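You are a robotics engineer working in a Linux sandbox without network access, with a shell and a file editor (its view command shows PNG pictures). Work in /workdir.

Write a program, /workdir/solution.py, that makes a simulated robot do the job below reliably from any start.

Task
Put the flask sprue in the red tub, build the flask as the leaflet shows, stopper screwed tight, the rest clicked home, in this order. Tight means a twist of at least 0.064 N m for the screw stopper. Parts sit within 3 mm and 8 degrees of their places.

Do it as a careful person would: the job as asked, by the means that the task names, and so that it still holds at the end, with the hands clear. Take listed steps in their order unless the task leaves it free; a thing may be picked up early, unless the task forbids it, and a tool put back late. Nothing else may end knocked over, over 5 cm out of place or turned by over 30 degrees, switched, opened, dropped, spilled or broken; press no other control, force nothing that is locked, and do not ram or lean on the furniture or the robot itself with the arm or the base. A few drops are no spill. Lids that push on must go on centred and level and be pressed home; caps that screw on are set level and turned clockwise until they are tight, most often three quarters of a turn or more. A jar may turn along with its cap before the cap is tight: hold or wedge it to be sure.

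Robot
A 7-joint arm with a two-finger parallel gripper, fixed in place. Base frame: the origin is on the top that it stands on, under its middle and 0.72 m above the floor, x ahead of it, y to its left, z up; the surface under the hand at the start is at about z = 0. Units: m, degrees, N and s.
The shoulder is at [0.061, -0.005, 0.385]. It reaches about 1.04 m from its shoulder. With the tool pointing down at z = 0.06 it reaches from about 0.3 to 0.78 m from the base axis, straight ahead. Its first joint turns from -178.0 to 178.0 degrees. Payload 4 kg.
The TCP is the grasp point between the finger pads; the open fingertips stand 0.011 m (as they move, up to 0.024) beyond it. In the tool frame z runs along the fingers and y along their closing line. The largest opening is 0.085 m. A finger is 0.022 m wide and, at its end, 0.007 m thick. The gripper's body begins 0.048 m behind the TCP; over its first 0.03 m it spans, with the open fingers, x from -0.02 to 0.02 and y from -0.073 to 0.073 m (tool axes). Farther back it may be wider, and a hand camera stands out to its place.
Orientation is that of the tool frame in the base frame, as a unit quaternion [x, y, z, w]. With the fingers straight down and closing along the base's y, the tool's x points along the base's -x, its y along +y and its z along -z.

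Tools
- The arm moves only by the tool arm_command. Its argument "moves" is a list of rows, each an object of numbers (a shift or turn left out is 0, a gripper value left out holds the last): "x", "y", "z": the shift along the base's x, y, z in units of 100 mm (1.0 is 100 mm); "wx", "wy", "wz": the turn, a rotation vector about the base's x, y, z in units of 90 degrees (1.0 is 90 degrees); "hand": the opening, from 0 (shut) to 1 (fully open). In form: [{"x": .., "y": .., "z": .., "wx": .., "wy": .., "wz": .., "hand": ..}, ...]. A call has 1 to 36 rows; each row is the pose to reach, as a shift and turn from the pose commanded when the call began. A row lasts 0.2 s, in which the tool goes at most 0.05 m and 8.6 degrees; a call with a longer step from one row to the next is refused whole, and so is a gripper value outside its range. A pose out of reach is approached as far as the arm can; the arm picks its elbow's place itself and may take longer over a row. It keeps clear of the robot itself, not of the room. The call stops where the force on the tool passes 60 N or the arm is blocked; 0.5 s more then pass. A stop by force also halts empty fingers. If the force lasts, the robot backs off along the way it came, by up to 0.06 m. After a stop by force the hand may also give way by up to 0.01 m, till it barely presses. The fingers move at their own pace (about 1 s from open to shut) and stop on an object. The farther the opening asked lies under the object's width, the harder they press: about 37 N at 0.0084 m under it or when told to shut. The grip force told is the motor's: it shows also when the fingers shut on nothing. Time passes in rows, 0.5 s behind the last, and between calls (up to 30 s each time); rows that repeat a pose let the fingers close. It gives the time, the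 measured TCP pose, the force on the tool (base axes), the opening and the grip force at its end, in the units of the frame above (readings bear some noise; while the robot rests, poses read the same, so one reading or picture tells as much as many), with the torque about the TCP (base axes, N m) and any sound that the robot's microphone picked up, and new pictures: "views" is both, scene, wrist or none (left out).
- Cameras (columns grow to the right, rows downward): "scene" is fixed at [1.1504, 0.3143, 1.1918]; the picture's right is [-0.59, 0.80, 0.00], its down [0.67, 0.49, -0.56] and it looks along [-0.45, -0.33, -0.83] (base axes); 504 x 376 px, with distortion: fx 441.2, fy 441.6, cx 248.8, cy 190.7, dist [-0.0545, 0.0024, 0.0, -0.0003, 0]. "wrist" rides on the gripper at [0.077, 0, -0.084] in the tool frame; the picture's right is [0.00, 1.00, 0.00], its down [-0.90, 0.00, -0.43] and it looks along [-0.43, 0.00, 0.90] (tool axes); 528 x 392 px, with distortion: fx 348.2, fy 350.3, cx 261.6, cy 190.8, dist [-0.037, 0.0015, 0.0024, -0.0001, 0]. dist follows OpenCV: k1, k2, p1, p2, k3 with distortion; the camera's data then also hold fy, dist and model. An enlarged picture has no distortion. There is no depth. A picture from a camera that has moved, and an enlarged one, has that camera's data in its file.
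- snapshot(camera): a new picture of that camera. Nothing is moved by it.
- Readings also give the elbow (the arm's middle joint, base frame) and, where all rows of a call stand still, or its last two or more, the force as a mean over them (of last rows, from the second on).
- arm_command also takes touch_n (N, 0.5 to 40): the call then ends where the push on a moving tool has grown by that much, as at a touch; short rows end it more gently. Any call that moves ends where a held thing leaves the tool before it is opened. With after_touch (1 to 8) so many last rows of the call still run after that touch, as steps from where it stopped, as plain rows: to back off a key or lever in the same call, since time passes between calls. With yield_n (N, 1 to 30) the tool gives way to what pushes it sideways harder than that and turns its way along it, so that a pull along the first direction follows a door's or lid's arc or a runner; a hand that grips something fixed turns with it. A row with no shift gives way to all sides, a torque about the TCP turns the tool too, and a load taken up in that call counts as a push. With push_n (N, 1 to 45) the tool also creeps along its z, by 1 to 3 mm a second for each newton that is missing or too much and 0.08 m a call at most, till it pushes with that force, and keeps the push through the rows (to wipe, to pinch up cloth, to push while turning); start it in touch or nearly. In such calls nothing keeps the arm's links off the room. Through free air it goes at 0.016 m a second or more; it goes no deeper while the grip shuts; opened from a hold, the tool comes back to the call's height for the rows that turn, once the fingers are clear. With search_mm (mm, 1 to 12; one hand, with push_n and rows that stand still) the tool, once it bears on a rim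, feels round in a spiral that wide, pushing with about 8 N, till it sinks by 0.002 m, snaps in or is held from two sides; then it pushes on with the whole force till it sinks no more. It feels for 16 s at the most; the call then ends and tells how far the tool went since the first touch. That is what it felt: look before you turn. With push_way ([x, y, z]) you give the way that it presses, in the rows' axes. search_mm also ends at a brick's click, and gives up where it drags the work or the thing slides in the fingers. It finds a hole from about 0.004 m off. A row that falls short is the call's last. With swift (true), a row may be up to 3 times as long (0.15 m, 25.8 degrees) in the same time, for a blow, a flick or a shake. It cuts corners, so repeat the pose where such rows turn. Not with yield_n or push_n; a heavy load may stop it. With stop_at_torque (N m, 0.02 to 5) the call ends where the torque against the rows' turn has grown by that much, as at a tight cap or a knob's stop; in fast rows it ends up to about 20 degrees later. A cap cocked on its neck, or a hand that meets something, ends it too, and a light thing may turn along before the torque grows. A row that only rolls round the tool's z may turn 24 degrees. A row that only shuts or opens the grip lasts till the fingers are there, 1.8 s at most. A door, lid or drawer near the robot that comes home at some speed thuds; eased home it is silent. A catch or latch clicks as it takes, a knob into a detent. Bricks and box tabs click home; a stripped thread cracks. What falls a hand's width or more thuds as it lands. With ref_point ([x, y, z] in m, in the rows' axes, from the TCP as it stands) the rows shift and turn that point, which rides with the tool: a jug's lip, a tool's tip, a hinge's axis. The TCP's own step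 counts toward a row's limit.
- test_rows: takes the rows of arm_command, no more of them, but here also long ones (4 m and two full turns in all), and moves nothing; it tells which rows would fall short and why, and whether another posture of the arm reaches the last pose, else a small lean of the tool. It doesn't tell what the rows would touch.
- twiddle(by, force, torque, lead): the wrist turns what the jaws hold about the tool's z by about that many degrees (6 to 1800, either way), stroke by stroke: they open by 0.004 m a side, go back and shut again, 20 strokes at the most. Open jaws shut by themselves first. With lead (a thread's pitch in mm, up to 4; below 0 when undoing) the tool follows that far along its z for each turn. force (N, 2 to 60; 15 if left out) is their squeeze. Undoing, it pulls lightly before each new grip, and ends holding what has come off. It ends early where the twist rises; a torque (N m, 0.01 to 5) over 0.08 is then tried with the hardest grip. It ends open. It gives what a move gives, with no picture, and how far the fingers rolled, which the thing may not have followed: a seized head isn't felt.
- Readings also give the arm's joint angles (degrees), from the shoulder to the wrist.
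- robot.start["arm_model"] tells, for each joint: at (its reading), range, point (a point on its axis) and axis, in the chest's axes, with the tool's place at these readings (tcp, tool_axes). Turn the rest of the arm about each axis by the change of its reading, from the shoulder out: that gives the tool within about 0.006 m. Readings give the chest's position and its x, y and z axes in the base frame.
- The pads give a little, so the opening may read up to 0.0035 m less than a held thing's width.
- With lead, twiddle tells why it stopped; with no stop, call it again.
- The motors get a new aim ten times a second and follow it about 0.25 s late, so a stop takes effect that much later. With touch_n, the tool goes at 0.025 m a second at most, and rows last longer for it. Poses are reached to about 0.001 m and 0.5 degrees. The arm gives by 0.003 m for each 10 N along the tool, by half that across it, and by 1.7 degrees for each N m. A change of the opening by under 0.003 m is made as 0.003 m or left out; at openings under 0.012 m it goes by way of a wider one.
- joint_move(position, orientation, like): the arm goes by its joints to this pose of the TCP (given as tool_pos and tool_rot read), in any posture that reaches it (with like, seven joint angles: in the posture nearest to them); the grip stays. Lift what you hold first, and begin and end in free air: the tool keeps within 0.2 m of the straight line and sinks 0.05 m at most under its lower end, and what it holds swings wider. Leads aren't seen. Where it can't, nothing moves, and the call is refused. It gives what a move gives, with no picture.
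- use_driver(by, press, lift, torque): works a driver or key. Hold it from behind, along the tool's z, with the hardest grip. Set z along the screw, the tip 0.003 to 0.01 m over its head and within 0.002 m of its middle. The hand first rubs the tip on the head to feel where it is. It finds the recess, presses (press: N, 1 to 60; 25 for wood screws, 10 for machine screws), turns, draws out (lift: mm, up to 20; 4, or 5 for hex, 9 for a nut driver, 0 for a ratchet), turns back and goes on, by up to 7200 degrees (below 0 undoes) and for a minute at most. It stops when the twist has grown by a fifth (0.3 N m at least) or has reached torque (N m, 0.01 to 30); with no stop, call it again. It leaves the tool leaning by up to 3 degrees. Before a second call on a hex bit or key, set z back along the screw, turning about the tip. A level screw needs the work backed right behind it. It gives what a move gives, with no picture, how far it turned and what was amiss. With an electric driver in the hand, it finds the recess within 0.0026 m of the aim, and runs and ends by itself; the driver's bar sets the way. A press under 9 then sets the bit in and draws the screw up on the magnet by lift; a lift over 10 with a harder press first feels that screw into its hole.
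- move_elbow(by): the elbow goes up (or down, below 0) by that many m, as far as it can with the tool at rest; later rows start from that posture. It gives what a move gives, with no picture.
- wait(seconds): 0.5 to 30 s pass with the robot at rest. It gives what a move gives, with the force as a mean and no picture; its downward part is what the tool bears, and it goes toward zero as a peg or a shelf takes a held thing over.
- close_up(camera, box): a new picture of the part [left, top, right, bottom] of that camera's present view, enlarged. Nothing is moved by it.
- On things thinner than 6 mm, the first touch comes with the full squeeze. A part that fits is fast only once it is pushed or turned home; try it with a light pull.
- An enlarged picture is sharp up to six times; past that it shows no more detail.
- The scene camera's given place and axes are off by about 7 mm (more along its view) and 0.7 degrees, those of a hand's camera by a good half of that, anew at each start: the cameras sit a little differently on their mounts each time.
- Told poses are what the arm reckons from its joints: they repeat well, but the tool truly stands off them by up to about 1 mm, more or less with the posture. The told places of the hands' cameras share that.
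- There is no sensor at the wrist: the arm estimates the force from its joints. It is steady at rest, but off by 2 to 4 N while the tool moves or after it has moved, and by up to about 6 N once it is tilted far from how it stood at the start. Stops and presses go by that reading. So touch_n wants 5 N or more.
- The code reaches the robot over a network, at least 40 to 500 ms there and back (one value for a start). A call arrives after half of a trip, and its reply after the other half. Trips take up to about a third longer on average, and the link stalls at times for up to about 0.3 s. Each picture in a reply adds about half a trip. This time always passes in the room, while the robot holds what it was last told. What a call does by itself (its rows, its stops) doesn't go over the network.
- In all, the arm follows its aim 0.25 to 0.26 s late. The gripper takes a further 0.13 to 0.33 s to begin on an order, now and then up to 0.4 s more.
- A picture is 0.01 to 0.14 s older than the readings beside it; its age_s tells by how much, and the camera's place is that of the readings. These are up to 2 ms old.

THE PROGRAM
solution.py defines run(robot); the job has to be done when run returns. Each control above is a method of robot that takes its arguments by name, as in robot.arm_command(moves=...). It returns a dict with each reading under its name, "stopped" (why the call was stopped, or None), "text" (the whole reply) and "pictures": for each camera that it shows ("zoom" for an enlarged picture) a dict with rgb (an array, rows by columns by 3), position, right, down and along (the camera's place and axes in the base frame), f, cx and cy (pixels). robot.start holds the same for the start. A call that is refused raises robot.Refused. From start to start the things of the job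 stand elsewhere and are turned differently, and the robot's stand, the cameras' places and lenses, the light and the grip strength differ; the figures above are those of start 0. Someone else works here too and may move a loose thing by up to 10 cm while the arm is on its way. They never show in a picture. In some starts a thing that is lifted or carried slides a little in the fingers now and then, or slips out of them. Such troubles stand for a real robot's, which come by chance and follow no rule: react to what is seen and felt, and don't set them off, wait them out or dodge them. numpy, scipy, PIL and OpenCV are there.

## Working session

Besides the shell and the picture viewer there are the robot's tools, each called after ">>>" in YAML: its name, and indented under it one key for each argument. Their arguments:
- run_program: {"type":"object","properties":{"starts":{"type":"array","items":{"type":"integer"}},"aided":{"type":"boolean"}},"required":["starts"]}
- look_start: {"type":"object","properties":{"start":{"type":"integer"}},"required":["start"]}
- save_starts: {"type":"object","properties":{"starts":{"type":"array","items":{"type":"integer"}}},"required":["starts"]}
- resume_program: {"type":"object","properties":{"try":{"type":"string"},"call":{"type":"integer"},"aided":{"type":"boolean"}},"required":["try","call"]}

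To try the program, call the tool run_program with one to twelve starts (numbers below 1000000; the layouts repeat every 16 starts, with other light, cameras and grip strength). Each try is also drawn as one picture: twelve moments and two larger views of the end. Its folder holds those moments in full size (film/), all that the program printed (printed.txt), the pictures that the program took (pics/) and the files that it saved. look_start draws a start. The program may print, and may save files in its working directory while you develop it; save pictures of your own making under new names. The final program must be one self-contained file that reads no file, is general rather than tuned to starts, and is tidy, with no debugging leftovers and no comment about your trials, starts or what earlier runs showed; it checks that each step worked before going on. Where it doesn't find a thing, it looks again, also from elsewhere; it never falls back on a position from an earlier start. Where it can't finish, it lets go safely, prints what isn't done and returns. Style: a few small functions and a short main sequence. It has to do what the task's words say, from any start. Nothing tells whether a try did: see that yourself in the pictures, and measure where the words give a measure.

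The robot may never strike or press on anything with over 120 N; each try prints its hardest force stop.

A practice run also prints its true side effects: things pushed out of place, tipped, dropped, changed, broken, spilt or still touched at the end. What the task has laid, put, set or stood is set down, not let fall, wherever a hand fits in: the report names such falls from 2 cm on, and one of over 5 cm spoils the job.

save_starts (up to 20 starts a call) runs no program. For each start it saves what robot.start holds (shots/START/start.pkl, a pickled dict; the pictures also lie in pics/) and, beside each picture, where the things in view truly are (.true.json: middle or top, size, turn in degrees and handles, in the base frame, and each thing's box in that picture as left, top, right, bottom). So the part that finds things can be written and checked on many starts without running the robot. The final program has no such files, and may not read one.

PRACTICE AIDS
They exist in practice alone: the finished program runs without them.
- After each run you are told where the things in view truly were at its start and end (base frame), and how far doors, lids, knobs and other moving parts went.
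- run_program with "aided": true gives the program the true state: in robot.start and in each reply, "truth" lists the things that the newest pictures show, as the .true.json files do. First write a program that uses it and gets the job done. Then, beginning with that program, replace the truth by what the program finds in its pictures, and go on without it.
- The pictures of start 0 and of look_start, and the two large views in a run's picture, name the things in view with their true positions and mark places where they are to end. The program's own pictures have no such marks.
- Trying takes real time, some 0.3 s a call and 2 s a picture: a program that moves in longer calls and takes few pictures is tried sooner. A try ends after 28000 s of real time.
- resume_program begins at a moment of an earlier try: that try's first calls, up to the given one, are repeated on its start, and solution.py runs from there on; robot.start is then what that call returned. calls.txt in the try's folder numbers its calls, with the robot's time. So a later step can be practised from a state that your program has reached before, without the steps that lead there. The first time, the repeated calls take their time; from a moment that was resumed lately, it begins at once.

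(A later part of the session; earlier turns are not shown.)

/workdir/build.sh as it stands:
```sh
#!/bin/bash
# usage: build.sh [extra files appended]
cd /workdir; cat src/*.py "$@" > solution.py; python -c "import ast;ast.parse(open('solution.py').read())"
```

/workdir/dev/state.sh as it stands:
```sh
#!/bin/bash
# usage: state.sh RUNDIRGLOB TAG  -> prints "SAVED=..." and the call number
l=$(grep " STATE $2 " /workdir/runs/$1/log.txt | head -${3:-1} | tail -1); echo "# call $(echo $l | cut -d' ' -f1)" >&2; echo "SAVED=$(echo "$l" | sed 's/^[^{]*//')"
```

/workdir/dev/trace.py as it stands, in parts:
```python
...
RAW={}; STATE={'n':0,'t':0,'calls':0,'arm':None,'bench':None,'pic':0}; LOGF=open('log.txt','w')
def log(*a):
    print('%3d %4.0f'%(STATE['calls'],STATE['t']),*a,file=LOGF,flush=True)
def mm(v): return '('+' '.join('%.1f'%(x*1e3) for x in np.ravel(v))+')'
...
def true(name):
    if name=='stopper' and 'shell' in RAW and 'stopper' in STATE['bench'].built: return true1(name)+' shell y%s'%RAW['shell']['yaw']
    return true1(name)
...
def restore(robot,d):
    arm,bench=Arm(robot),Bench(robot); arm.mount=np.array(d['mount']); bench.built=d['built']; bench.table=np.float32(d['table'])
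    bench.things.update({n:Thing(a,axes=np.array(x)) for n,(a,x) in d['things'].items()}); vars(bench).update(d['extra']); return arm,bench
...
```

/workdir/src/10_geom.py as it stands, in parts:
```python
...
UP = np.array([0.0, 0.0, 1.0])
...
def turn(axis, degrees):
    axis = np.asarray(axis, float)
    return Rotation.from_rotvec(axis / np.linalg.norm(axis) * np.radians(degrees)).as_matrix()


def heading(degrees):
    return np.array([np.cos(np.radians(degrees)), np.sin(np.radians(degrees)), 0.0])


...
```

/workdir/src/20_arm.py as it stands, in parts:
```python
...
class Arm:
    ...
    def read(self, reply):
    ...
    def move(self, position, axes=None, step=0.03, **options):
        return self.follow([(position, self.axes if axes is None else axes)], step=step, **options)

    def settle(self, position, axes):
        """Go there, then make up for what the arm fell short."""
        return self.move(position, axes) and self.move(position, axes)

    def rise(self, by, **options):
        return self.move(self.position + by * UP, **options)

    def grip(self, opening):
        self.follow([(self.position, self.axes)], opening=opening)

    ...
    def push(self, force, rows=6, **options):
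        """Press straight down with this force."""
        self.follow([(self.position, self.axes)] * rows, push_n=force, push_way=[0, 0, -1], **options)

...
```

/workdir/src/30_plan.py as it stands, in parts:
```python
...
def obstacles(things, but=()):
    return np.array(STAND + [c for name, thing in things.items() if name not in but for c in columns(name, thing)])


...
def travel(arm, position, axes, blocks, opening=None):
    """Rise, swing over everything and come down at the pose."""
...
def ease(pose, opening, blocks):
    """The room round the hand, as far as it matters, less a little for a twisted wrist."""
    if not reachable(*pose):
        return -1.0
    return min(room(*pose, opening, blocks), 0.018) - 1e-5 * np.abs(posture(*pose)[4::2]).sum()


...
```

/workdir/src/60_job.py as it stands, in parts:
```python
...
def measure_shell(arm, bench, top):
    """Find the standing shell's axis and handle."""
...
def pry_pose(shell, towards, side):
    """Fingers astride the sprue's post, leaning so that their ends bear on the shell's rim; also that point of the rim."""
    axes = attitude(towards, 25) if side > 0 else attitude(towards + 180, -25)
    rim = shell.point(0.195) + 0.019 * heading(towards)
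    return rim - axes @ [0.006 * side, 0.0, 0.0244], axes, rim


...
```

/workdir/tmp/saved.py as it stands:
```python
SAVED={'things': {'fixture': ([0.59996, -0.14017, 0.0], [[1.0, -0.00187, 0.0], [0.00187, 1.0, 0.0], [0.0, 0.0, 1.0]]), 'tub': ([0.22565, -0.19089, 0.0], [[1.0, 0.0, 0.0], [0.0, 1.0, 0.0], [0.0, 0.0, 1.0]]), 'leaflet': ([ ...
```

>>> run_program:
  starts: [1,2,3,5,9,10]
  aided: true

```text
start 1: the program ran to its end; ended at 1740 s after 920 calls; force stops 0; side effects: none; picture: runs/043_start1/film.png
truly, at the start (base frame, m): flask sprue middle [0.347, -0.108, 0.048], turned -145.0 degrees; red tub top [0.229, -0.268, 0.004], turned -154.0 degrees; flask foot middle [0.903, -0.003, 0.01], turned -88.0 degrees; liner cushion middle [0.761, -0.003, 0.01], turned -1.0 degrees; steel liner middle [0.74, -0.213, 0.085], turned -107.0 degrees; rubber collar middle [0.893, -0.219, 0.005], turned -14.0 degrees; tea strainer middle [0.564, 0.059, 0.019], turned -19.0 degrees; stopper spring middle [0.62, -0.008, 0.01], turned -136.0 degrees; inner cup middle [0.62, -0.245, 0.015], turned 115.0 degrees; small flask shell middle [0.403, -0.213, 0.04], turned -145.0 degrees; neck gasket middle [0.551, -0.034, 0.004], turned -22.0 degrees; screw stopper middle [0.496, 0.063, 0.013], turned 20.0 degrees; pouring button middle [0.42, -0.006, 0.008], turned -74.0 degrees; flask cup middle [0.342, 0.0, 0.026], turned -84.0 degrees
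truly, at the end (base frame, m): flask sprue middle [0.223, -0.27, 0.036], turned -106.0 degrees; red tub top [0.229, -0.268, 0.004], turned -154.0 degrees; flask foot middle [0.6, -0.141, 0.016], turned -118.0 degrees; small flask shell middle [0.583, -0.141, 0.112], turned 179.0 degrees; flask cup middle [0.6, -0.141, 0.219], turned -97.0 degrees; leaflet middle [0.537, -0.4, 0.133], turned 177.0 degrees

start 2: the program ran to its end; ended at 1616 s after 731 calls; force stops 0; side effects: none; picture: runs/043_start2/film.png
truly, at the start (base frame, m): flask sprue middle [0.402, 0.233, 0.048], turned 86.0 degrees; red tub top [0.086, 0.329, 0.004], turned -155.0 degrees; flask foot middle [0.696, 0.41, 0.01], turned -130.0 degrees; liner cushion middle [0.855, 0.263, 0.01], turned 67.0 degrees; steel liner middle [0.685, 0.202, 0.085], turned 163.0 degrees; rubber collar middle [0.85, 0.396, 0.005], turned -7.0 degrees; tea strainer middle [0.545, 0.429, 0.019], turned 93.0 degrees; stopper spring middle [0.414, 0.192, 0.01], turned 80.0 degrees; inner cup middle [0.466, 0.382, 0.015], turned -161.0 degrees; small flask shell middle [0.285, 0.256, 0.04], turned 86.0 degrees; neck gasket middle [0.208, 0.433, 0.004], turned -173.0 degrees; screw stopper middle [0.231, 0.36, 0.013], turned -25.0 degrees; pouring button middle [0.479, 0.474, 0.008], turned 164.0 degrees; flask cup middle [0.37, 0.36, 0.026], turned -97.0 degrees; red tub middle [0.086, 0.329, 0.023], turned -155.0 degrees
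truly, at the end (base frame, m): flask sprue middle [0.085, 0.326, 0.036], turned 52.0 degrees; red tub top [0.086, 0.329, 0.004], turned -155.0 degrees; flask foot middle [0.501, 0.26, 0.016], turned -70.0 degrees; small flask shell middle [0.483, 0.261, 0.112], turned 179.0 degrees; flask cup middle [0.501, 0.26, 0.219], turned -112.0 degrees; leaflet middle [0.53, 0.016, 0.133], turned 180.0 degrees

start 3: the program ran to its end; ended at 602 s after 295 calls; force stops 0; side effects: none; picture: runs/043_start3/film.png
truly, at the start (base frame, m): flask sprue middle [0.315, 0.23, 0.216], turned 165.0 degrees; red tub top [0.122, 0.333, 0.004], turned -172.0 degrees; flask foot middle [0.889, 0.233, 0.01], turned -28.0 degrees; liner cushion middle [0.612, 0.166, 0.01], turned -38.0 degrees; steel liner middle [0.665, 0.277, 0.085], turned 26.0 degrees; rubber collar middle [0.761, 0.139, 0.005], turned 116.0 degrees; tea strainer middle [0.752, 0.385, 0.019], turned -53.0 degrees; stopper spring middle [0.208, 0.386, 0.01], turned 33.0 degrees; inner cup middle [0.425, 0.472, 0.015], turned 139.0 degrees; small flask shell middle [0.298, 0.234, 0.098], turned 165.0 degrees; neck gasket middle [0.2, 0.507, 0.004], turned 56.0 degrees; screw stopper middle [0.091, 0.483, 0.013], turned 146.0 degrees; pouring button middle [0.41, 0.163, 0.008], turned -16.0 degrees; flask cup middle [0.269, 0.387, 0.026], turned 94.0 degrees; leaflet middle [0.453, 0.011, 0.133], turned -178.0 degrees
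truly, at the end (base frame, m): flask sprue middle [0.322, 0.232, 0.216], turned -167.0 degrees; red tub top [0.122, 0.333, 0.004], turned -172.0 degrees; flask foot middle [0.889, 0.233, 0.01], turned -28.0 degrees; liner cushion middle [0.612, 0.166, 0.01], turned -38.0 degrees; steel liner middle [0.665, 0.277, 0.085], turned 26.0 degrees; rubber collar middle [0.761, 0.139, 0.005], turned 116.0 degrees; tea strainer middle [0.752, 0.385, 0.019], turned -53.0 degrees; stopper spring middle [0.208, 0.386, 0.01], turned 33.0 degrees; inner cup middle [0.425, 0.472, 0.015], turned 139.0 degrees; small flask shell middle [0.305, 0.229, 0.098], turned -167.0 degrees; neck gasket middle [0.2, 0.507, 0.004], turned 56.0 degrees; screw stopper middle [0.091, 0.483, 0.013], turned 146.0 degrees; pouring button middle [0.41, 0.163, 0.008], turned -16.0 degrees; flask cup middle [0.269, 0.387, 0.026], turned 94.0 degrees; leaflet middle [0.453, 0.011, 0.133], turned -178.0 degrees; red tub middle [0.122, 0.333, 0.023], turned -172.0 degrees
<run_path>.Trouble: the sprue did not come loose

start 5: the program ran to its end; ended at 2269 s after 1180 calls; force stops 0; side effects: none; picture: runs/043_start5/film.png
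truly, at the start (base frame, m): flask sprue middle [0.438, -0.198, 0.048], turned -20.0 degrees; red tub top [0.717, -0.096, 0.004], turned -178.0 degrees; flask foot middle [0.196, -0.291, 0.01], turned 131.0 degrees; liner cushion middle [0.086, -0.156, 0.01], turned -134.0 degrees; steel liner middle [0.202, -0.044, 0.085], turned -32.0 degrees; rubber collar middle [0.014, -0.242, 0.005], turned -103.0 degrees; tea strainer middle [0.055, -0.327, 0.019], turned -20.0 degrees; stopper spring middle [0.379, -0.321, 0.01], turned 143.0 degrees; inner cup middle [0.534, -0.252, 0.015], turned -26.0 degrees; small flask shell middle [0.494, -0.093, 0.04], turned -20.0 degrees; neck gasket middle [0.312, -0.291, 0.004], turned 29.0 degrees; screw stopper middle [0.745, -0.271, 0.013], turned 119.0 degrees; pouring button middle [0.592, -0.053, 0.008], turned 19.0 degrees; flask cup middle [0.629, -0.298, 0.026], turned 113.0 degrees; leaflet middle [0.389, 0.15, 0.133], turned 3.0 degrees; red tub middle [0.717, -0.096, 0.023], turned -178.0 degrees
truly, at the end (base frame, m): flask sprue middle [0.716, -0.098, 0.035], turned 52.0 degrees; red tub top [0.719, -0.096, 0.004], turned -178.0 degrees; flask foot middle [0.351, -0.109, 0.016], turned 178.0 degrees; small flask shell middle [0.368, -0.109, 0.112], turned 0.0 degrees; flask cup middle [0.351, -0.109, 0.22], turned 128.0 degrees; leaflet middle [0.389, 0.15, 0.133], turned 3.0 degrees

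start 9: the program ran to its end; ended at 776 s after 344 calls; force stops 0; side effects: fl shell on the floor; fl shell/sprue on the floor; fl button on the floor; picture: runs/043_start9/film.png
truly, at the start (base frame, m): flask sprue middle [0.267, -0.417, 0.048], turned 77.0 degrees; flask foot middle [0.559, -0.534, 0.01], turned 159.0 degrees; liner cushion middle [0.631, -0.686, 0.01], turned -135.0 degrees; steel liner middle [0.371, -0.676, 0.085], turned -137.0 degrees; rubber collar middle [0.454, -0.738, 0.005], turned -61.0 degrees; tea strainer middle [0.411, -0.439, 0.019], turned 94.0 degrees; stopper spring middle [0.353, -0.401, 0.01], turned 93.0 degrees; inner cup middle [0.418, -0.576, 0.015], turned 86.0 degrees; small flask shell middle [0.155, -0.374, 0.04], turned 77.0 degrees; neck gasket middle [0.263, -0.396, 0.004], turned -37.0 degrees; screw stopper middle [0.242, -0.613, 0.013], turned 10.0 degrees; pouring button middle [0.349, -0.271, 0.008], turned 108.0 degrees; flask cup middle [0.236, -0.232, 0.026], turned -67.0 degrees
truly, at the end (base frame, m): flask sprue middle [0.485, -0.352, -0.717], turned 2.0 degrees; flask foot middle [0.559, -0.534, 0.01], turned 159.0 degrees; liner cushion middle [0.631, -0.686, 0.01], turned -135.0 degrees; steel liner middle [0.371, -0.676, 0.085], turned -137.0 degrees; rubber collar middle [0.454, -0.738, 0.005], turned -61.0 degrees; tea strainer middle [0.416, -0.444, 0.017], turned -165.0 degrees; stopper spring middle [0.273, -0.429, 0.007], turned -26.0 degrees; inner cup middle [0.418, -0.576, 0.015], turned 86.0 degrees; small flask shell middle [0.422, 0.885, -0.68], turned 81.0 degrees; neck gasket middle [0.262, -0.395, 0.004], turned -40.0 degrees; screw stopper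 middle [0.242, -0.613, 0.013], turned 10.0 degrees; flask cup middle [0.235, -0.231, 0.026], turned -65.0 degrees
<run_path>.Trouble: the shell was not found

start 10: the program ran to its end; ended at 1688 s after 811 calls; force stops 0; side effects: none; picture: runs/043_start10/film.png
truly, at the start (base frame, m): red tub top [0.193, -0.206, 0.004], turned 178.0 degrees; flask foot middle [0.727, -0.02, 0.01], turned -180.0 degrees; liner cushion middle [0.915, 0.039, 0.01], turned 62.0 degrees; steel liner middle [0.88, -0.06, 0.085], turned 128.0 degrees; rubber collar middle [0.858, -0.185, 0.005], turned -46.0 degrees; tea strainer middle [0.739, -0.234, 0.019], turned 109.0 degrees; stopper spring middle [0.551, 0.065, 0.01], turned 125.0 degrees; inner cup middle [0.35, -0.026, 0.015], turned -180.0 degrees; small flask shell middle [0.414, -0.183, 0.04], turned 4.0 degrees; neck gasket middle [0.509, -0.224, 0.004], turned 7.0 degrees; screw stopper middle [0.538, -0.021, 0.013], turned 114.0 degrees; pouring button middle [0.32, 0.063, 0.008], turned 114.0 degrees; flask cup middle [0.227, -0.024, 0.026], turned -44.0 degrees; leaflet middle [0.673, -0.38, 0.133], turned 179.0 degrees; red tub middle [0.193, -0.206, 0.023], turned 178.0 degrees
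truly, at the end (base frame, m): flask sprue middle [0.19, -0.2, 0.036], turned -82.0 degrees; red tub top [0.193, -0.206, 0.004], turned 178.0 degrees; flask foot middle [0.601, -0.14, 0.016], turned -177.0 degrees; small flask shell middle [0.583, -0.14, 0.112], turned -179.0 degrees; flask cup middle [0.601, -0.14, 0.219], turned -28.0 degrees; leaflet middle [0.673, -0.38, 0.133], turned 179.0 degrees
```

```bash
cd /workdir; cat > dev/odd.sh <<'EOF'
#!/bin/bash
# only the odd lines of a run
for d in /workdir/runs/$1; do echo "== $(basename $d)"; grep -E 'TROUBLE|SLIDE|REFUSED|search_mm|left the|MISSING|Traceback|out of reach|blocked|thud|crack|tighten|align_handle' $d/log.txt | sed "s/arm {'push_n': 8, 'search_mm': 4}/search/; s/the tool went since the first touch://; s/stopped in row [0-9]*://; s/  */ /g" | cut -c1-${W:-150}; done
EOF
chmod +x dev/odd.sh; dev/odd.sh '043_start*'
```

```text
== 043_start1
 80 148 ~SLIDE shell arm_command by(tool) (1.1 -0.4 -1.8) by(base) (1.1 1.6 -0.8) tilt 87 3 z100 w50.7 sq35
 81 150 ~SLIDE shell arm_command by(tool) (1.4 -2.7 3.2) by(base) (-4.1 -0.1 -1.9) tilt 3 0 z98 w66.0 sq0
112 199 !! TROUBLE in pry_sprue : the sprue did not come loose w8.3 sq36
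181 316 !! TROUBLE in pry_sprue : the sprue did not come loose w8.3 sq37
400 689 !! TROUBLE in locate : the collar is not where it was w20.3 sq0
488 838 ~SLIDE collar arm_command by(tool) (0.0 -4.8 -0.1) by(base) (1.3 4.6 0.1) tilt 0 1 z191 w20.3 sq0
515 889 !! TROUBLE in pick_up : the strainer is not held w37.2 sq4
614 1069 ~SLIDE shell joint_move by(tool) (-1.3 1.5 1.0) by(base) (-2.0 0.4 -1.0) tilt 0 0 z324 w50.7 sq36
621 1086 ~SLIDE shell arm_command by(tool) (-2.3 0.8 -1.2) by(base) (-1.8 1.6 1.2) tilt 0 1 z112 w50.4 sq36
646 1146 ~SLIDE gasket arm_command by(tool) (-1.5 -1.6 0.5) by(base) (-1.1 1.9 -0.5) tilt 0 0 z221 w9.1 sq26
648 1147 ~SLIDE gasket arm_command by(tool) (-8.2 -0.8 9.2) by(base) (-7.6 2.8 -9.3) tilt 0 36 z212 w3.1 sq0
648 1147 arm (597.3 -159.3 246.8) F [-0.7, 0.5, 0.1] w3.1 the held thing left the tool; the commanded pose is now the measured one
649 1148 ~SLIDE gasket arm_command by(tool) (1.7 -1.5 -6.9) by(base) (2.0 1.0 6.9) tilt 36 23 z211 w3.1 sq0
650 1166 ~SLIDE gasket arm_command by(tool) (3.1 4.2 -10.9) by(base) (1.7 -4.9 10.9) tilt 23 41 z216 w0.0 sq1
650 1166 search (598.3 -158.3 233.1) F [-0.9, 0.0, 9.7] w0.0 [0.0, 0.0008, -0.0027]
651 1167 ~SLIDE gasket arm_command by(tool) (0.6 -2.7 6.3) by(base) (1.4 2.5 -6.3) tilt 41 20 z210 w3.1 sq0
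653 1170 ~SLIDE gasket arm_command by(tool) (0.8 7.0 -0.1) by(base) (-1.1 -7.0 0.1) tilt 20 20 z211 w17.2 sq0
723 1355 tighten -> | TRUE(601.0 -140.0 200.5) y-22.0 t0 shell y168.0
743 1393 tighten -> | TRUE(601.0 -141.0 200.5) y-22.0 t0 shell y168.0
758 1427 align_handle
801 1508 ~SLIDE spring arm_command by(tool) (-1.3 0.2 1.8) by(base) (-1.3 0.2 -1.8) tilt 0 0 z220 w26.8 sq0
866 1638 ~SLIDE inner cup arm_command by(tool) (-0.2 -2.0 0.4) by(base) (0.3 2.0 -0.4) tilt 0 0 z224 w49.1 sq18
905 1709 ~SLIDE cup arm_command by(tool) (1.0 -1.1 1.6) by(base) (1.3 0.8 -1.6) tilt 0 0 z220 w83.2 sq0
== 043_start10
 80 171 ~SLIDE shell arm_command by(tool) (-3.5 2.0 8.4) by(base) (-6.1 -6.2 -3.5) tilt 85 0 z98 w65.9 sq0
112 236 !! TROUBLE in pry_sprue : the sprue did not come loose w8.4 sq36
297 598 ~SLIDE liner arm_command by(tool) (-2.1 -0.9 -1.2) by(base) (-2.4 0.9 -0.0) tilt 0 0 z85 w52.4 sq0
373 734 ~SLIDE collar arm_command by(tool) (0.0 -4.8 9.2) by(base) (1.3 4.7 -9.1) tilt 0 2 z183 w20.9 sq0
456 915 ~SLIDE shell arm_command by(tool) (-0.2 1.5 -1.3) by(base) (-1.5 -0.2 1.3) tilt 0 0 z112 w65.7 sq0
484 979 ~SLIDE gasket arm_command by(tool) (-0.9 -1.6 4.4) by(base) (-0.5 1.8 -4.4) tilt 0 0 z204 w17.2 sq0
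554 1171 tighten -> | TRUE(600.0 -139.0 200.5) y52.0 t0 shell y175.0
574 1210 tighten -> | TRUE(601.0 -140.0 200.5) y52.0 t0 shell y175.0
593 1252 tighten -> | TRUE(601.0 -140.0 200.5) y52.0 t0 shell y175.0
608 1288 align_handle
652 1377 ~SLIDE spring arm_command by(tool) (0.9 0.7 2.4) by(base) (0.7 -0.9 -2.4) tilt 0 0 z221 w26.7 sq0
703 1474 ~SLIDE button arm_command by(tool) (1.1 0.3 -3.3) by(base) (1.0 -0.6 3.3) tilt 0 0 z228 w36.0 sq0
795 1654 ~SLIDE cup arm_command by(tool) (-0.7 -0.1 -2.5) by(base) (-0.7 0.3 2.5) tilt 0 0 z219 w69.2 sq21
797 1657 ~SLIDE cup arm_command by(tool) (1.3 1.4 -2.0) by(base) (0.9 -1.7 2.0) tilt 0 0 z219 w83.2 sq0
== 043_start2
 82 184 ~SLIDE shell arm_command by(tool) (-2.2 1.4 2.6) by(base) (-0.2 -2.6 -2.7) tilt 87 0 z98 w65.9 sq0
116 256 REFUSED joint_move it found no way there; nothing moved
285 589 ~SLIDE collar arm_command by(tool) (0.3 -1.3 8.3) by(base) (-0.4 1.2 -8.3) tilt 0 0 z183 w20.8 sq0
394 829 ~SLIDE gasket arm_command by(tool) (0.8 2.3 3.3) by(base) (1.9 -1.6 -3.3) tilt 1 1 z205 w17.3 sq0
464 1028 tighten -> | TRUE(500.0 260.0 200.5) y-5.0 t0 shell y176.0
483 1077 tighten -> | TRUE(500.0 261.0 200.5) y-60.0 t0 shell y174.0
503 1119 tighten -> | TRUE(501.0 260.0 200.5) y-61.0 t0 shell y173.0
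522 1162 tighten -> | TRUE(501.0 260.0 200.5) y-62.0 t0 shell y172.0
537 1200 align_handle
== 043_start3
 86 176 !! TROUBLE in pry_sprue : the sprue did not come loose w8.4 sq30
154 316 !! TROUBLE in pry_sprue : the sprue did not come loose w8.4 sq30
222 455 !! TROUBLE in pry_sprue : the sprue did not come loose w8.4 sq29
293 599 !! TROUBLE in pry_sprue : the sprue did not come loose w8.4 sq30
== 043_start5
 79 154 ~SLIDE shell arm_command by(tool) (-1.9 2.6 0.1) by(base) (1.1 -2.4 -1.8) tilt 87 0 z98 w66.1 sq0
113 212 !! TROUBLE in pry_sprue : the sprue did not come loose w8.1 sq33
353 623 !! TROUBLE in locate : the collar is not where it was w20.9 sq0
416 724 ~SLIDE collar arm_command by(tool) (-1.0 -4.3 8.8) by(base) (1.2 4.2 -8.8) tilt 1 2 z183 w20.9 sq0
497 880 search (352.0 -111.2 223.8) F [-1.9, 1.6, 4.7] w50.8 [0.0011, -0.0007, -0.0114] it sank and bears again, or is held from two sides; the comman
503 889 !! TROUBLE in add_part : the shell did not click home w50.8 sq27
578 1028 ~SLIDE shell joint_move by(tool) (0.1 0.7 3.9) by(base) (-0.5 -0.4 -3.9) tilt 0 0 z321 w50.5 sq33
585 1060 search (350.7 -110.3 226.9) F [-1.1, -0.6, 9.2] w50.5 [-0.0005, -0.0002, -0.0005]
589 1080 search (350.3 -111.3 226.4) F [1.7, 4.5, 9.3] w50.5 [-0.0006, -0.0015, -0.0006]
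593 1101 search (350.3 -112.5 226.2) F [2.4, 2.7, 7.6] w50.5 [-0.0003, -0.0024, -0.0002]
595 1104 ~SLIDE shell arm_command by(tool) (-0.1 -0.6 -1.9) by(base) (0.4 0.4 1.9) tilt 0 0 z115 w50.5 sq33
597 1122 search (350.4 -112.0 225.6) F [0.2, 2.3, 7.6] w50.5 [-0.0002, -0.0016, -0.0005]
599 1124 !! TROUBLE in set_on : the shell does not go in w50.5 sq33
601 1127 ~SLIDE shell arm_command by(tool) (1.7 1.1 -0.4) by(base) (0.2 -2.0 0.4) tilt 0 1 z315 w50.5 sq32
683 1283 !! TROUBLE in add_part : the shell did not click home w50.8 sq34
789 1482 ~SLIDE gasket arm_command by(tool) (-29.5 82.6 160.6) by(base) (-78.6 -38.0 -160.8) tilt 0 180 z4 w3.2 sq0
789 1482 arm (301.2 -303.2 188.7) F [-0.9, 2.4, 0.4] w3.2 the held thing left the tool; the commanded pose is now the measured one
789 1482 !! TROUBLE in set_on : the arm was stopped on its way: the held thing left the tool; the commanded pose is now the measured one w3.2 sq0
851 1576 ~SLIDE gasket arm_command by(tool) (0.5 1.0 5.1) by(base) (-0.0 -1.2 -5.1) tilt 180 180 z203 w17.1 sq0
947 1820 tighten -> | TRUE(351.0 -109.0 200.5) y-174.0 t0 shell y-9.0
967 1860 tighten -> | TRUE(351.0 -110.0 200.5) y170.0 t0 shell y-10.0
986 1899 tighten -> | TRUE(350.0 -109.0 200.5) y166.0 t0 shell y-14.0
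1005 1939 tighten -> | TRUE(351.0 -109.0 200.5) y160.0 t0 shell y-21.0
1020 1973 align_handle
1063 2053 ~SLIDE spring arm_command by(tool) (-0.3 0.5 2.6) by(base) (-0.4 -0.3 -2.6) tilt 0 0 z221 w27.3 sq0
1157 2226 ~SLIDE cup joint_move by(tool) (-0.4 0.9 2.0) by(base) (-0.6 -0.7 -2.0) tilt 0 1 z311 w69.3 sq18
== 043_start9
 76 142 ~SLIDE shell joint_move by(tool) (0.1 1.3 1.5) by(base) (0.2 -1.4 -1.5) tilt 81 50 z310 w50.8 sq36
 78 148 ~SLIDE shell joint_move by(tool) (-2.3 -2.3 -6.2) by(base) (1.9 5.9 3.3) tilt 50 33 z108 w50.4 sq36
 79 151 ~SLIDE shell joint_move by(tool) (-4.3 -2.5 -16.2) by(base) (10.7 13.0 -1.3) tilt 33 5 z197 w50.4 sq35
 82 156 ~SLIDE shell arm_command by(tool) (-4.1 -1.4 -8.6) by(base) (6.0 7.2 -2.6) tilt 5 0 z98 w65.6 sq0
 86 164 joi (472.8 -504.8 287.3) F [-2.4, -1.0, 0.9] w65.6 heard: thud, thud, thud, thud
 90 172 !! TROUBLE in look_for : the shell is not where it was w85.2 sq0
134 234 found 9 views; foot(555.2 -535.1 0.0)y0 strainer(407.7 -438.5 0.0)y0 shell MISSING spring(864.7 -678.8 0.0)y0 button(404.2 -244.2 0.0)y0
153 284 found 13 views; foot(555.2 -535.1 0.0)y0 strainer(407.7 -438.5 0.0)y0 shell MISSING spring(864.7 -678.8 0.0)y0 button MISSING
173 346 found 17 views; foot(556.2 -535.5 0.0)y0 strainer(412.1 -436.0 0.0)y0 shell MISSING spring(247.8 -381.3 0.0)y0 button MISSING
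173 346 !! TROUBLE in remove_sprue : the shell was not found w85.2 sq0
219 436 found 9 views; foot(555.7 -535.1 0.0)y0 strainer(407.9 -438.4 0.0)y0 shell MISSING spring(637.0 -475.0 0.0)y0 button MISSING
239 492 found 13 views; foot(556.3 -535.4 0.0)y0 strainer(408.0 -438.4 0.0)y0 shell MISSING spring(439.6 -718.6 0.0)y0 button MISSING
258 546 found 17 views; foot(556.4 -535.5 0.0)y0 strainer(411.6 -437.0 0.0)y0 shell MISSING spring(248.9 -380.3 0.0)y0 button MISSING
258 546 !! TROUBLE in remove_sprue : the shell was not found w85.2 sq0
303 634 found 9 views; foot(555.5 -535.3 0.0)y0 strainer(408.1 -438.1 0.0)y0 shell MISSING spring(625.4 -473.2 0.0)y0 button MISSING
323 689 found 13 views; foot(556.5 -535.7 0.0)y0 strainer(408.0 -438.2 0.0)y0 shell MISSING spring(646.4 -488.7 0.0)y0 button MISSING
342 744 found 17 views; strainer(411.4 -437.2 0.0)y0 shell MISSING spring(905.3 -654.3 0.0)y0 button MISSING
342 744 !! TROUBLE in remove_sprue : the shell was not found w85.2 sq0
```

```bash
cd /workdir && cat > dev/rng.sh <<'EOF'
#!/bin/bash
# rng.sh RUNDIR from to
grep -v ' STATE ' /workdir/runs/$1/log.txt | awk -v a=$2 -v b=$3 '$1>=a && $1<=b' | sed "s/  */ /g" | cut -c1-${W:-160}
EOF
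chmod +x dev/rng.sh; dev/rng.sh 043_start9 62 90; echo; dev/rng.sh 043_start1 395 400; dev/rng.sh 043_start1 440 450;  dev/rng.sh 043_start1 505 515; dev/rng.sh 043_start1 628 672; echo; dev/rng.sh 043_start5 345 353;  dev/rng.sh 043_start5 490 503; dev/rng.sh 043_start5 676 683; dev/rng.sh 043_start5 770 776;  dev/rng.sh 043_start5 848 870
```

```text
 63 93 calibrated (324.5 -524.3 0.0)y45 -> (325.0 -523.6 0.0)y45 45.3 (1.0 1.6 9.2 0.9 -1.2 1.8)
 63 93 found 9 views; foot(555.7 -535.0 0.0)y0 shell(56.1 -368.4 48.0)y-13t90.0
 63 93 remove_sprue
 63 93 stage shell
 63 93 pick_up shell -61 80
 67 126 fit#1 shell moved (1.6 0.9 0.0) sharp 0.24
 67 126 locate shell (56.1 -368.4 48.0)y-13t90.0 -> (57.7 -367.4 48.0)y-13t90.0 | TRUE(155.0 -374.0 40.0) y77.0 t90
 71 131 fit#2 shell moved (0.0 0.1 0.0) sharp 0.16
 71 131 locate shell (57.7 -367.4 48.0)y-13t90.0 -> (57.7 -367.4 48.0)y-13t90.0 | TRUE(155.0 -374.0 40.0) y77.0 t90
 76 142 ~SLIDE shell joint_move by(tool) (0.1 1.3 1.5) by(base) (0.2 -1.4 -1.5) tilt 81 50 z310 w50.8 sq36
 78 148 ~SLIDE shell joint_move by(tool) (-2.3 -2.3 -6.2) by(base) (1.9 5.9 3.3) tilt 50 33 z108 w50.4 sq36
 79 151 ~SLIDE shell joint_move by(tool) (-4.3 -2.5 -16.2) by(base) (10.7 13.0 -1.3) tilt 33 5 z197 w50.4 sq35
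 81 155 arm (153.6 -409.6 206.7) F [-2.7, 1.2, 2.4] w50.4 touch
 82 156 ~SLIDE shell arm_command by(tool) (-4.1 -1.4 -8.6) by(base) (6.0 7.2 -2.6) tilt 5 0 z98 w65.6 sq0
 83 158 let_go -> None | (149.1 -416.3 4.8)y-60 TRUE(162.9 -403.0 0.5) y-66.0 t0
 85 162 joi (352.0 -485.1 194.8) F [-4.2, 0.2, -0.3] w65.6 heard: pop
 86 164 joi (472.8 -504.8 287.3) F [-2.4, -1.0, 0.9] w65.6 heard: thud, thud, thud, thud
 90 172 !! TROUBLE in look_for : the shell is not where it was w85.2 sq0
 90 172 recover

396 681 fit#30 liner moved (-0.5 -0.4 -0.3) sharp 0.26
396 681 measure_part liner -> 0.0002616 | (601.8 -142.5 22.8)y-15 TRUE(601.0 -141.0 22.5) y-107.0 t0
396 681 add_part collar
396 681 stage collar
396 681 pick_up collar 345 30
400 689 fit#31 collar moved (-12.5 -2.7 0.0) sharp 0.02
400 689 !! TROUBLE in locate : the collar is not where it was w20.3 sq0
400 689 recover
444 747 found 9 views; collar(948.4 -292.3 0.0)y0 strainer(567.1 59.1 0.0)y0 shell(394.2 -162.3 0.0)y0 spring(625.1 -8.4 0.0)y0
444 747 add_part collar
444 747 stage collar
444 747 pick_up collar 345 50
449 774 fit#32 collar moved (-1.8 -0.6 0.0) sharp 0.40
449 774 locate collar (948.4 -292.3 0.0)y0 -> (946.6 -292.8 0.0)y0 | TRUE(946.0 -290.0 0.0) y-12.0 t0
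508 880 fit#39 strainer moved (-1.4 -1.1 0.0) sharp 0.41
508 880 locate strainer (567.1 59.1 0.0)y0 -> (565.7 58.0 0.0)y0 | TRUE(564.0 59.0 0.5) y-19.0 t0
512 885 fit#40 strainer moved (-0.0 0.0 0.0) sharp 0.40
512 885 locate strainer (565.7 58.0 0.0)y0 -> (565.6 58.1 0.0)y0 | TRUE(564.0 59.0 0.5) y-19.0 t0
515 889 !! TROUBLE in pick_up : the strainer is not held w37.2 sq4
515 889 recover
632 1109 fit#51 shell moved (-2.6 0.8 0.6) sharp 0.17
632 1109 measure_part shell -> 0.0004626 | (601.9 -141.9 14.5)y-180 TRUE(600.5 -140.6 14.5) y178.0 t0
632 1109 add_part gasket
632 1109 pick_up gasket 225 0
636 1125 fit#52 gasket moved (-1.7 -0.7 0.0) sharp 0.42
636 1125 locate gasket (554.2 -34.7 0.0)y0 -> (552.5 -35.4 0.0)y0 | TRUE(551.0 -34.0 0.0) y-22.0 t0
640 1130 fit#53 gasket moved (-0.3 -0.2 0.0) sharp 0.33
640 1130 locate gasket (552.5 -35.4 0.0)y0 -> (552.2 -35.7 0.0)y0 | TRUE(551.0 -34.0 0.0) y-22.0 t0
646 1146 ~SLIDE gasket arm_command by(tool) (-1.5 -1.6 0.5) by(base) (-1.1 1.9 -0.5) tilt 0 0 z221 w9.1 sq26
647 1146 fit#54 gasket moved (0.8 -0.2 -1.3) sharp 0.15
647 1146 fit#55 gasket moved (-1.7 0.5 -6.3) sharp 0.19
647 1146 measure_hold -> None | (602.6 -142.6 217.2)y120 w9.1 sq26 TRUE(593.0 -139.0 208.0) y103.0 t38
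648 1147 ~SLIDE gasket arm_command by(tool) (-8.2 -0.8 9.2) by(base) (-7.6 2.8 -9.3) tilt 0 36 z212 w3.1 sq0
648 1147 arm (597.3 -159.3 246.8) F [-0.7, 0.5, 0.1] w3.1 stopped in row 1: the held thing left the tool; the commanded pose is now the measured one
649 1148 ~SLIDE gasket arm_command by(tool) (1.7 -1.5 -6.9) by(base) (2.0 1.0 6.9) tilt 36 23 z211 w3.1 sq0
649 1148 arm (597.4 -159.3 238.9) F [0.0, 0.7, 0.9] w3.1 touch
650 1166 ~SLIDE gasket arm_command by(tool) (3.1 4.2 -10.9) by(base) (1.7 -4.9 10.9) tilt 23 41 z216 w0.0 sq1
650 1166 arm {'push_n': 8, 'search_mm': 4} (598.3 -158.3 233.1) F [-0.9, 0.0, 9.7] w0.0 the tool went since the first touch: [0.0, 0.0008, -0.0027]
651 1167 ~SLIDE gasket arm_command by(tool) (0.6 -2.7 6.3) by(base) (1.4 2.5 -6.3) tilt 41 20 z210 w3.1 sq0
652 1168 set_on gasket (601.9 -141.9 205.0)y120 -> None | (603.0 -140.2 203.9)y120 w3.1 sq0 TRUE(599.0 -138.0 206.0) y93.0 t21
653 1170 ~SLIDE gasket arm_command by(tool) (0.8 7.0 -0.1) by(base) (-1.1 -7.0 0.1) tilt 20 20 z211 w17.2 sq0
654 1171 let_go -> None | (603.0 -140.2 203.9)y120 TRUE(600.0 -141.0 200.0) y89.0 t0
657 1176 arm (602.8 -140.1 232.5) F [-0.4, 0.6, 4.0] w21.3 touch
658 1179 arm {'push_n': 30.0} (605.1 -139.9 231.6) F [-9.0, 2.4, 33.7] w20.8 heard: snap
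660 1182 press gasket -> -9.93e-05 | TRUE(601.0 -141.0 199.0) y89.0 t0
668 1202 fit#56 gasket moved (-1.2 -1.8 -0.5) sharp 0.30
668 1202 measure_part gasket -> -0.000616 | (601.8 -142.1 198.4)y0 TRUE(601.0 -141.0 199.0) y89.0 t0
668 1202 add_part stopper
668 1202 pick_up stopper 15 0
672 1212 fit#57 stopper moved (-1.3 -2.1 0.0) sharp 0.34
672 1212 locate stopper (498.9 64.2 0.0)y0 -> (497.6 62.1 0.0)y0 | TRUE(496.0 63.0 0.5) y20.0 t0

345 606 let_go -> None | (209.3 -265.7 0.1)y45 TRUE(213.0 -269.0 0.0) y-69.0 t0
349 615 look_for collar -> None | (214.0 -267.9 0.0)y0 TRUE(213.0 -269.0 0.0) y-69.0 t0
349 615 put_down (210.0 -265.0 0.0)y45 -> None | (214.0 -267.9 0.0)y0 TRUE(213.0 -269.0 0.0) y-69.0 t0
349 615 pick_up collar 300 0
353 623 fit#30 collar moved (7.7 10.3 0.0) sharp 0.01
353 623 !! TROUBLE in locate : the collar is not where it was w20.9 sq0
353 623 recover
492 862 fit#44 shell moved (-0.4 0.6 0.2) sharp 0.21
492 862 fit#45 shell moved (-0.4 0.6 0.2) sharp 0.21
492 862 measure_hold -> None | (352.1 -109.3 207.0)y0 w51.3 sq28 TRUE(350.5 -108.3 207.5) y1.0 t0
496 876 arm (350.2 -110.0 235.0) F [-2.5, 0.6, 4.5] w51.3 touch
497 880 arm {'push_n': 8, 'search_mm': 4} (352.0 -111.2 223.8) F [-1.9, 1.6, 4.7] w50.8 the tool went since the first touch: [0.0011, -0.0007, -0.0114] stopped 
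500 883 arm (351.6 -110.1 223.8) F [0.0, 1.8, 1.3] w50.8 touch
500 883 set_on shell (350.8 -109.3 14.0)y0 -> None | (352.2 -108.0 15.0)y0 w50.8 sq28 TRUE(350.5 -109.3 15.5) y1.0 t0
501 886 arm {'push_n': 22.0} (353.0 -111.0 222.9) F [-2.2, 1.8, 21.3] w50.8
502 888 arm {'push_n': 22.0} (352.8 -110.7 223.0) F [-2.0, 1.6, 21.1] w50.8
503 889 !! TROUBLE in add_part : the shell did not click home w50.8 sq27
503 889 recover
676 1264 fit#54 shell moved (0.1 -0.2 0.1) sharp 0.17
676 1264 fit#55 shell moved (0.1 -0.2 0.2) sharp 0.17
676 1264 measure_hold -> None | (350.7 -109.5 206.4)y0 w50.8 sq34 TRUE(350.5 -110.0 206.5) y0.0 t0
680 1277 arm (350.6 -109.2 223.2) F [-0.2, 1.1, 2.5] w50.8 touch
680 1277 set_on shell (350.8 -109.3 14.0)y0 -> None | (350.9 -109.5 15.1)y0 w50.8 sq33 TRUE(350.5 -109.0 15.5) y0.0 t0
681 1279 arm {'push_n': 22.0} (351.6 -110.2 222.7) F [-1.9, 1.4, 20.3] w50.8
682 1282 arm {'push_n': 22.0} (351.8 -109.8 222.7) F [-2.0, 0.7, 20.9] w50.8
683 1283 !! TROUBLE in add_part : the shell did not click home w50.8 sq34
683 1283 recover
850 1575 arm (342.5 -124.3 233.2) F [-1.7, 1.8, 3.0] w9.3 touch
850 1575 set_on gasket (351.2 -109.0 205.0)y30 -> None | (351.1 -109.2 204.1)y30 w9.3 sq23 TRUE(351.0 -109.0 209.0) y-123.0 t180
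851 1576 ~SLIDE gasket arm_command by(tool) (0.5 1.0 5.1) by(base) (-0.0 -1.2 -5.1) tilt 180 180 z203 w17.1 sq0
852 1578 let_go -> None | (351.1 -109.2 204.1)y30 TRUE(351.0 -110.0 203.0) y-122.0 t180
856 1584 arm {'push_n': 30.0} (352.3 -109.2 231.0) F [-4.4, 2.8, 30.7] w22.0
857 1587 arm {'push_n': 30.0} (353.5 -107.9 231.1) F [-0.4, 9.0, 29.8] w15.7
859 1590 press gasket -> -0.0001993 | TRUE(351.0 -110.0 203.0) y-122.0 t180
867 1610 fit#68 gasket moved (0.0 -0.4 -1.1) sharp 0.33
867 1610 measure_part gasket -> -0.001324 | (351.2 -109.6 197.7)y0 TRUE(351.0 -110.0 203.0) y-122.0 t180
867 1610 add_part stopper
867 1610 stage stopper
867 1610 pick_up stopper 345 10
```

View /workdir/runs/043_start9/film.png

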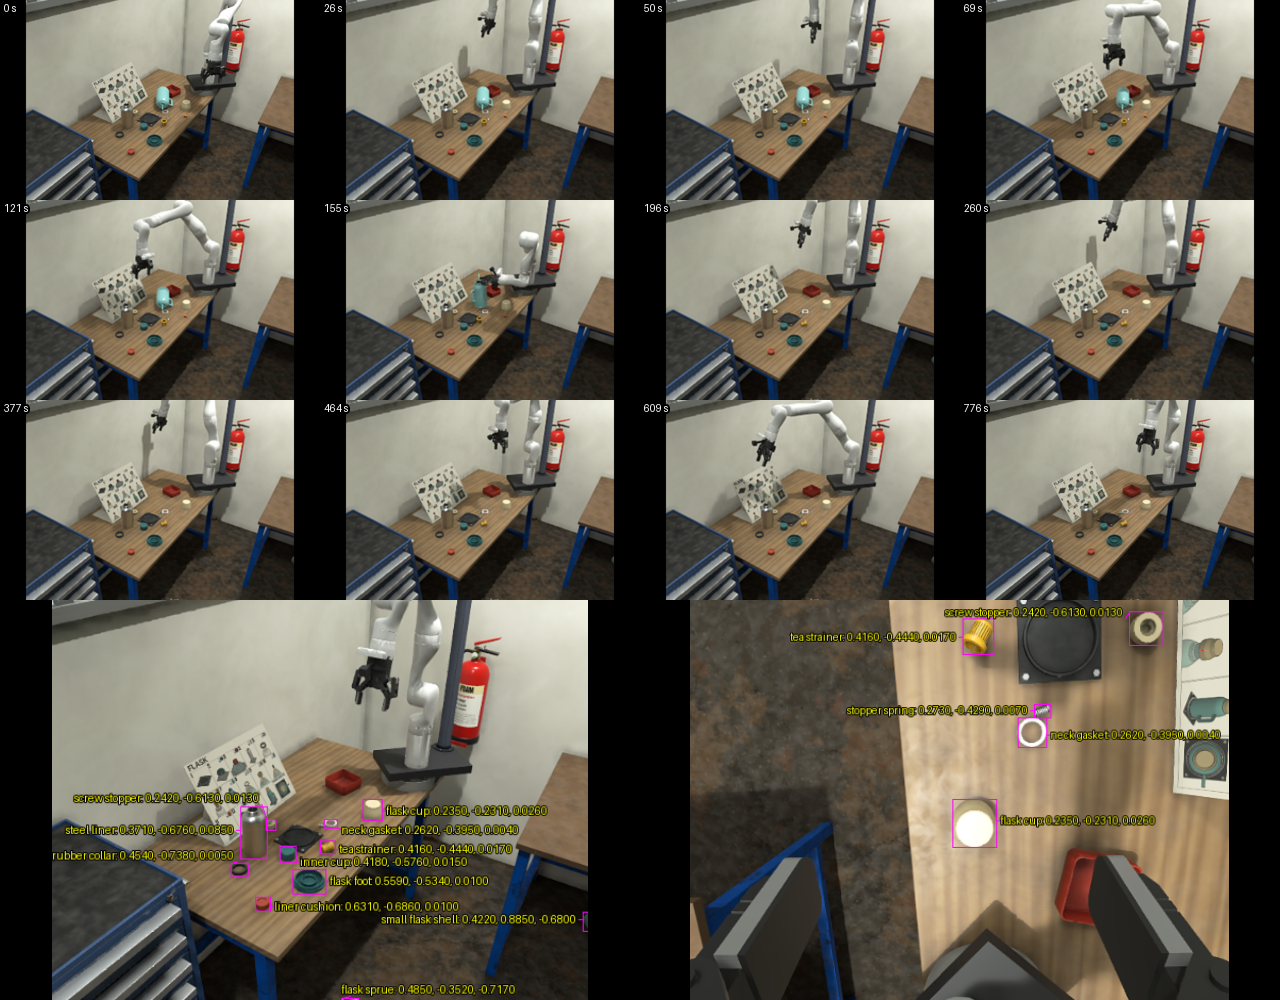

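```bash
cd /workdir
dev/rng.sh 043_start5 755 770 | grep -v fit; grep -h "snap" runs/04[23]*/log.txt | sed 's/  */ /g' | cut -c1-110 | awk '{print $4,$5,$(NF-4),$(NF-3)}' | sort | tr '\n' ';'; echo; grep -h "set_on" runs/043*/log.txt | awk '{print $4, $(NF-6), $(NF-5)}' | sed 's/inner/innercup/' | sort | uniq | tr '\n' ';'; echo; grep -h -A3 "pry_sprue$" runs/04[23]*/log.txt | head -0; for r in runs/04[23]*; do echo $r $(grep -E "measure_shell 0.248|heard: pop|did not come" $r/log.txt | sed 's/.*TRUE/TRUE/; s/.*arm  *\(([^)]*)\).*pop/POP\1/; s/.*come loose/NO/' | tr '\n' ' '); done
```

```text
760 1421 measure_hold -> None | (349.5 -110.1 206.8)y1 w50.8 sq27 TRUE(349.5 -111.0 206.5) y0.0 t0
764 1434 arm (351.4 -109.8 224.0) F [-0.3, 0.8, 2.3] w50.8 touch
764 1434 set_on shell (350.8 -109.3 14.0)y0 -> None | (350.9 -110.0 15.6)y0 w50.8 sq27 TRUE(351.5 -109.7 15.5) y-1.0 t0
765 1437 arm {'push_n': 22.0} (353.0 -109.9 222.8) F [-2.4, 1.1, 19.6] w50.8
766 1439 arm {'push_n': 22.0} (351.5 -109.5 222.1) F [-3.5, 2.2, 20.2] w50.8 heard: snap
769 1444 let_go -> None | (351.5 -110.2 13.8)y0 TRUE(350.5 -109.7 14.5) y-1.0 t0
(351.1 -109.3 4.2] w0.0;(601.8 -142.6 0.3, 2.5];{'push_n': 12.0} -0.9, 11.6];{'push_n': 12.0} -3.7, 11.5];{'push_n': 12.0} 0.4, 12.4];{'push_n': 12.0} 2.7, 11.5];{'push_n': 14.0} -0.2, 11.9];{'push_n': 14.0} -2.9, 12.5];{'push_n': 14.0} 0.4, 12.8];{'push_n': 14.0} 1.2, 11.1];{'push_n': 22.0} -1.5, 20.4];{'push_n': 22.0} 1.2, 21.2];{'push_n': 22.0} 2.1, 21.6];{'push_n': 22.0} 2.2, 20.2];{'push_n': 22.0} 2.3, 21.7];{'push_n': 30.0} -3.9, 29.1];{'push_n': 30.0} 2.4, 33.7];{'push_n': 30.0} 2.7, 29.4];{'push_n': 30.0} 3.8, 30.8];
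TROUBLE is now;TROUBLE shell does;button w21.5 sq19;button w21.6 sq22;button w22.0 sq21;button w22.1 sq18;collar w10.4 sq18;collar w10.4 sq21;collar w10.9 sq21;cup w68.9 sq22;cup w69.1 sq19;cup w69.2 sq21;cup w69.3 sq19;cushion w39.5 sq16;cushion w39.6 sq13;cushion w39.7 sq12;cushion w40.0 sq12;foot w4.0 sq35;foot w4.1 sq30;foot w4.3 sq33;foot w4.4 sq33;gasket w3.1 sq0;gasket w8.8 sq25;gasket w9.1 sq20;gasket w9.3 sq23;innercup w49.1 sq18;innercup w49.9 sq19;innercup w50.0 sq21;liner w37.1 sq39;liner w37.7 sq28;liner w37.7 sq33;liner w38.0 sq30;shell w50.7 sq36;shell w50.8 sq27;shell w50.8 sq28;shell w50.8 sq33;shell w50.9 sq38;shell w51.2 sq30;spring w12.5 sq21;spring w12.7 sq20;spring w12.8 sq18;spring w12.8 sq20;stopper w40.3 sq20;stopper w41.2 sq20;stopper w41.6 sq18;stopper w42.1 sq21;strainer w36.9 sq18;strainer w37.1 sq18;strainer w37.1 sq20;strainer w37.9 sq21;
runs/042_start0 TRUE(368.9 -227.1 0.5) y-13.0 t0 POP(365.8 -224.3 212.3)
runs/042_start13 TRUE(401.9 -177.5 0.5) y165.0 t0 POP(398.0 -174.5 212.7)
runs/042_start8
runs/043_start1 TRUE(397.0 -160.8 0.5) y-80.0 t0 NO w8.3 sq36 TRUE(395.3 -159.5 0.5) y-71.0 t0 NO w8.3 sq37 TRUE(393.3 -160.3 0.5) y-64.0 t0 POP(388.9 -158.1 214.0)
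runs/043_start10 TRUE(391.8 -142.5 0.5) y-62.0 t0 NO w8.4 sq36 TRUE(393.0 -143.0 0.5) y-59.0 t0 POP(390.5 -140.9 213.0)
runs/043_start2 TRUE(271.5 238.3 0.5) y-1.0 t0 POP(266.4 234.0 214.4)
runs/043_start3 TRUE(314.9 229.5 0.5) y165.0 t0 NO w8.4 sq30 TRUE(315.4 229.9 0.5) y173.0 t0 NO w8.4 sq30 TRUE(315.4 229.5 0.5) y-175.0 t0 NO w8.4 sq29 TRUE(318.3 230.7 0.5) y-171.0 t0 NO w8.4 sq30
runs/043_start5 TRUE(545.5 -147.4 0.5) y85.0 t0 NO w8.1 sq33 TRUE(544.8 -147.5 0.5) y86.0 t0 POP(538.9 -146.6 216.8)
runs/043_start9 85 162 joi (352.0 -485.1 194.8) F [-4.2, 0.2, -0.3] w65.6 heard: pop
```

```bash
cd /workdir && dev/rng.sh 043_start3 60 88; dev/state.sh 043_start3 "" > tmp/saved.py; cat tmp/saved.py | cut -c1-100; cat > tmp/exp.py <<'EOF'
def RESUME(robot):
    arm,bench=restore(robot,SAVED)
    measure_shell(arm, bench, 0.248)
    shell, blocks = bench.things["shell"], obstacles(bench.things, but=["shell"])
    towards, side = max(itertools.product(range(0, 360, 15), (1, -1)), key=lambda way: ease(pry_pose(shell, *way)[:2], 0.016, blocks))
    log('towards',towards,side)
    for preload in (0,15,28):
        position, axes, rim = pry_pose(shell, towards, side)
        travel(arm, position + 0.07 * UP, axes, obstacles(bench.things), 0.022)
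        arm.settle(position + 0.008 * UP, axes)
        arm.rise(-0.02, step=0.002, touch_n=10)
        def st(tag):
            r=arm.read(robot.wait(seconds=0.5)); log(tag,mm(arm.position-position),'F',arm.force,'T',r['torque'],'w',arm.opening,true('shell'),'sprue',RAW['sprue']['centre'],RAW['sprue']['tilt'],arm.heard)
        st('touch')
        if preload: arm.push(preload,rows=6)
        else: arm.rise(-0.003, step=0.002)
        st('pre')
        arm.grip(0.0); st('grip'); arm.heard.clear()
        lever = turn(np.cross(UP, heading(towards)), 1.5)
        pose=(arm.position,arm.axes)
        for k in range(6):
            if not arm.heard:
                arm.move(rim + lever @ (arm.position - rim), lever @ arm.axes, step=0.002); st('lever%d'%k)
        if arm.heard: break
        arm.move(*pose,step=0.002); arm.grip(0.022); arm.rise(0.06)
        measure_shell(arm, bench, 0.248); shell=bench.things['shell']
EOF
./build.sh dev/trace.py tmp/saved.py tmp/exp.py
```

```text
 60 106 calibrated (503.5 260.2 0.0)y3 -> (500.5 259.8 0.0)y-0 -0.0 (0.3 0.8 5.3 -1.5 -1.7 0.6)
 60 106 found 9 views; shell(317.2 228.7 0.0)y0 spring(211.6 387.0 0.0)y0
 60 106 remove_sprue
 68 147 fit#1 shell moved (-1.5 1.1 0.0) sharp 0.11
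 68 147 find_handle [, ] (315.7 229.8 0.0)y0 -> [164.6, 0.7722] | TRUE(314.9 229.5 0.5) y165.0 t0
 68 147 measure_shell 0.248 -> None | (315.7 229.8 0.0)y165 TRUE(314.9 229.5 0.5) y165.0 t0
 68 147 pry_sprue
 72 156 fit#2 shell moved (0.4 0.5 0.0) sharp 0.15
 72 156 locate shell (315.7 229.8 0.0)y165 -> (316.1 230.3 0.0)y165 | TRUE(314.9 229.5 0.5) y165.0 t0
 74 161 fit#3 shell moved (0.1 0.3 0.0) sharp 0.18
 74 161 locate shell (315.7 229.8 0.0)y165 -> (315.8 230.0 0.0)y165 | TRUE(314.9 229.5 0.5) y165.0 t0
 76 165 arm (313.4 228.1 213.8) F [0.2, 0.0, 1.7] w21.7 touch
 86 176 !! TROUBLE in pry_sprue : the sprue did not come loose w8.4 sq30
 86 176 recover
 88 179 survey
SAVED={'things': {'fixture': ([0.50053, 0.25977, 0.0], [[1.0, 0.00082, 0.0], [-0.00082, 1.0, 0.0], [# call 60
```

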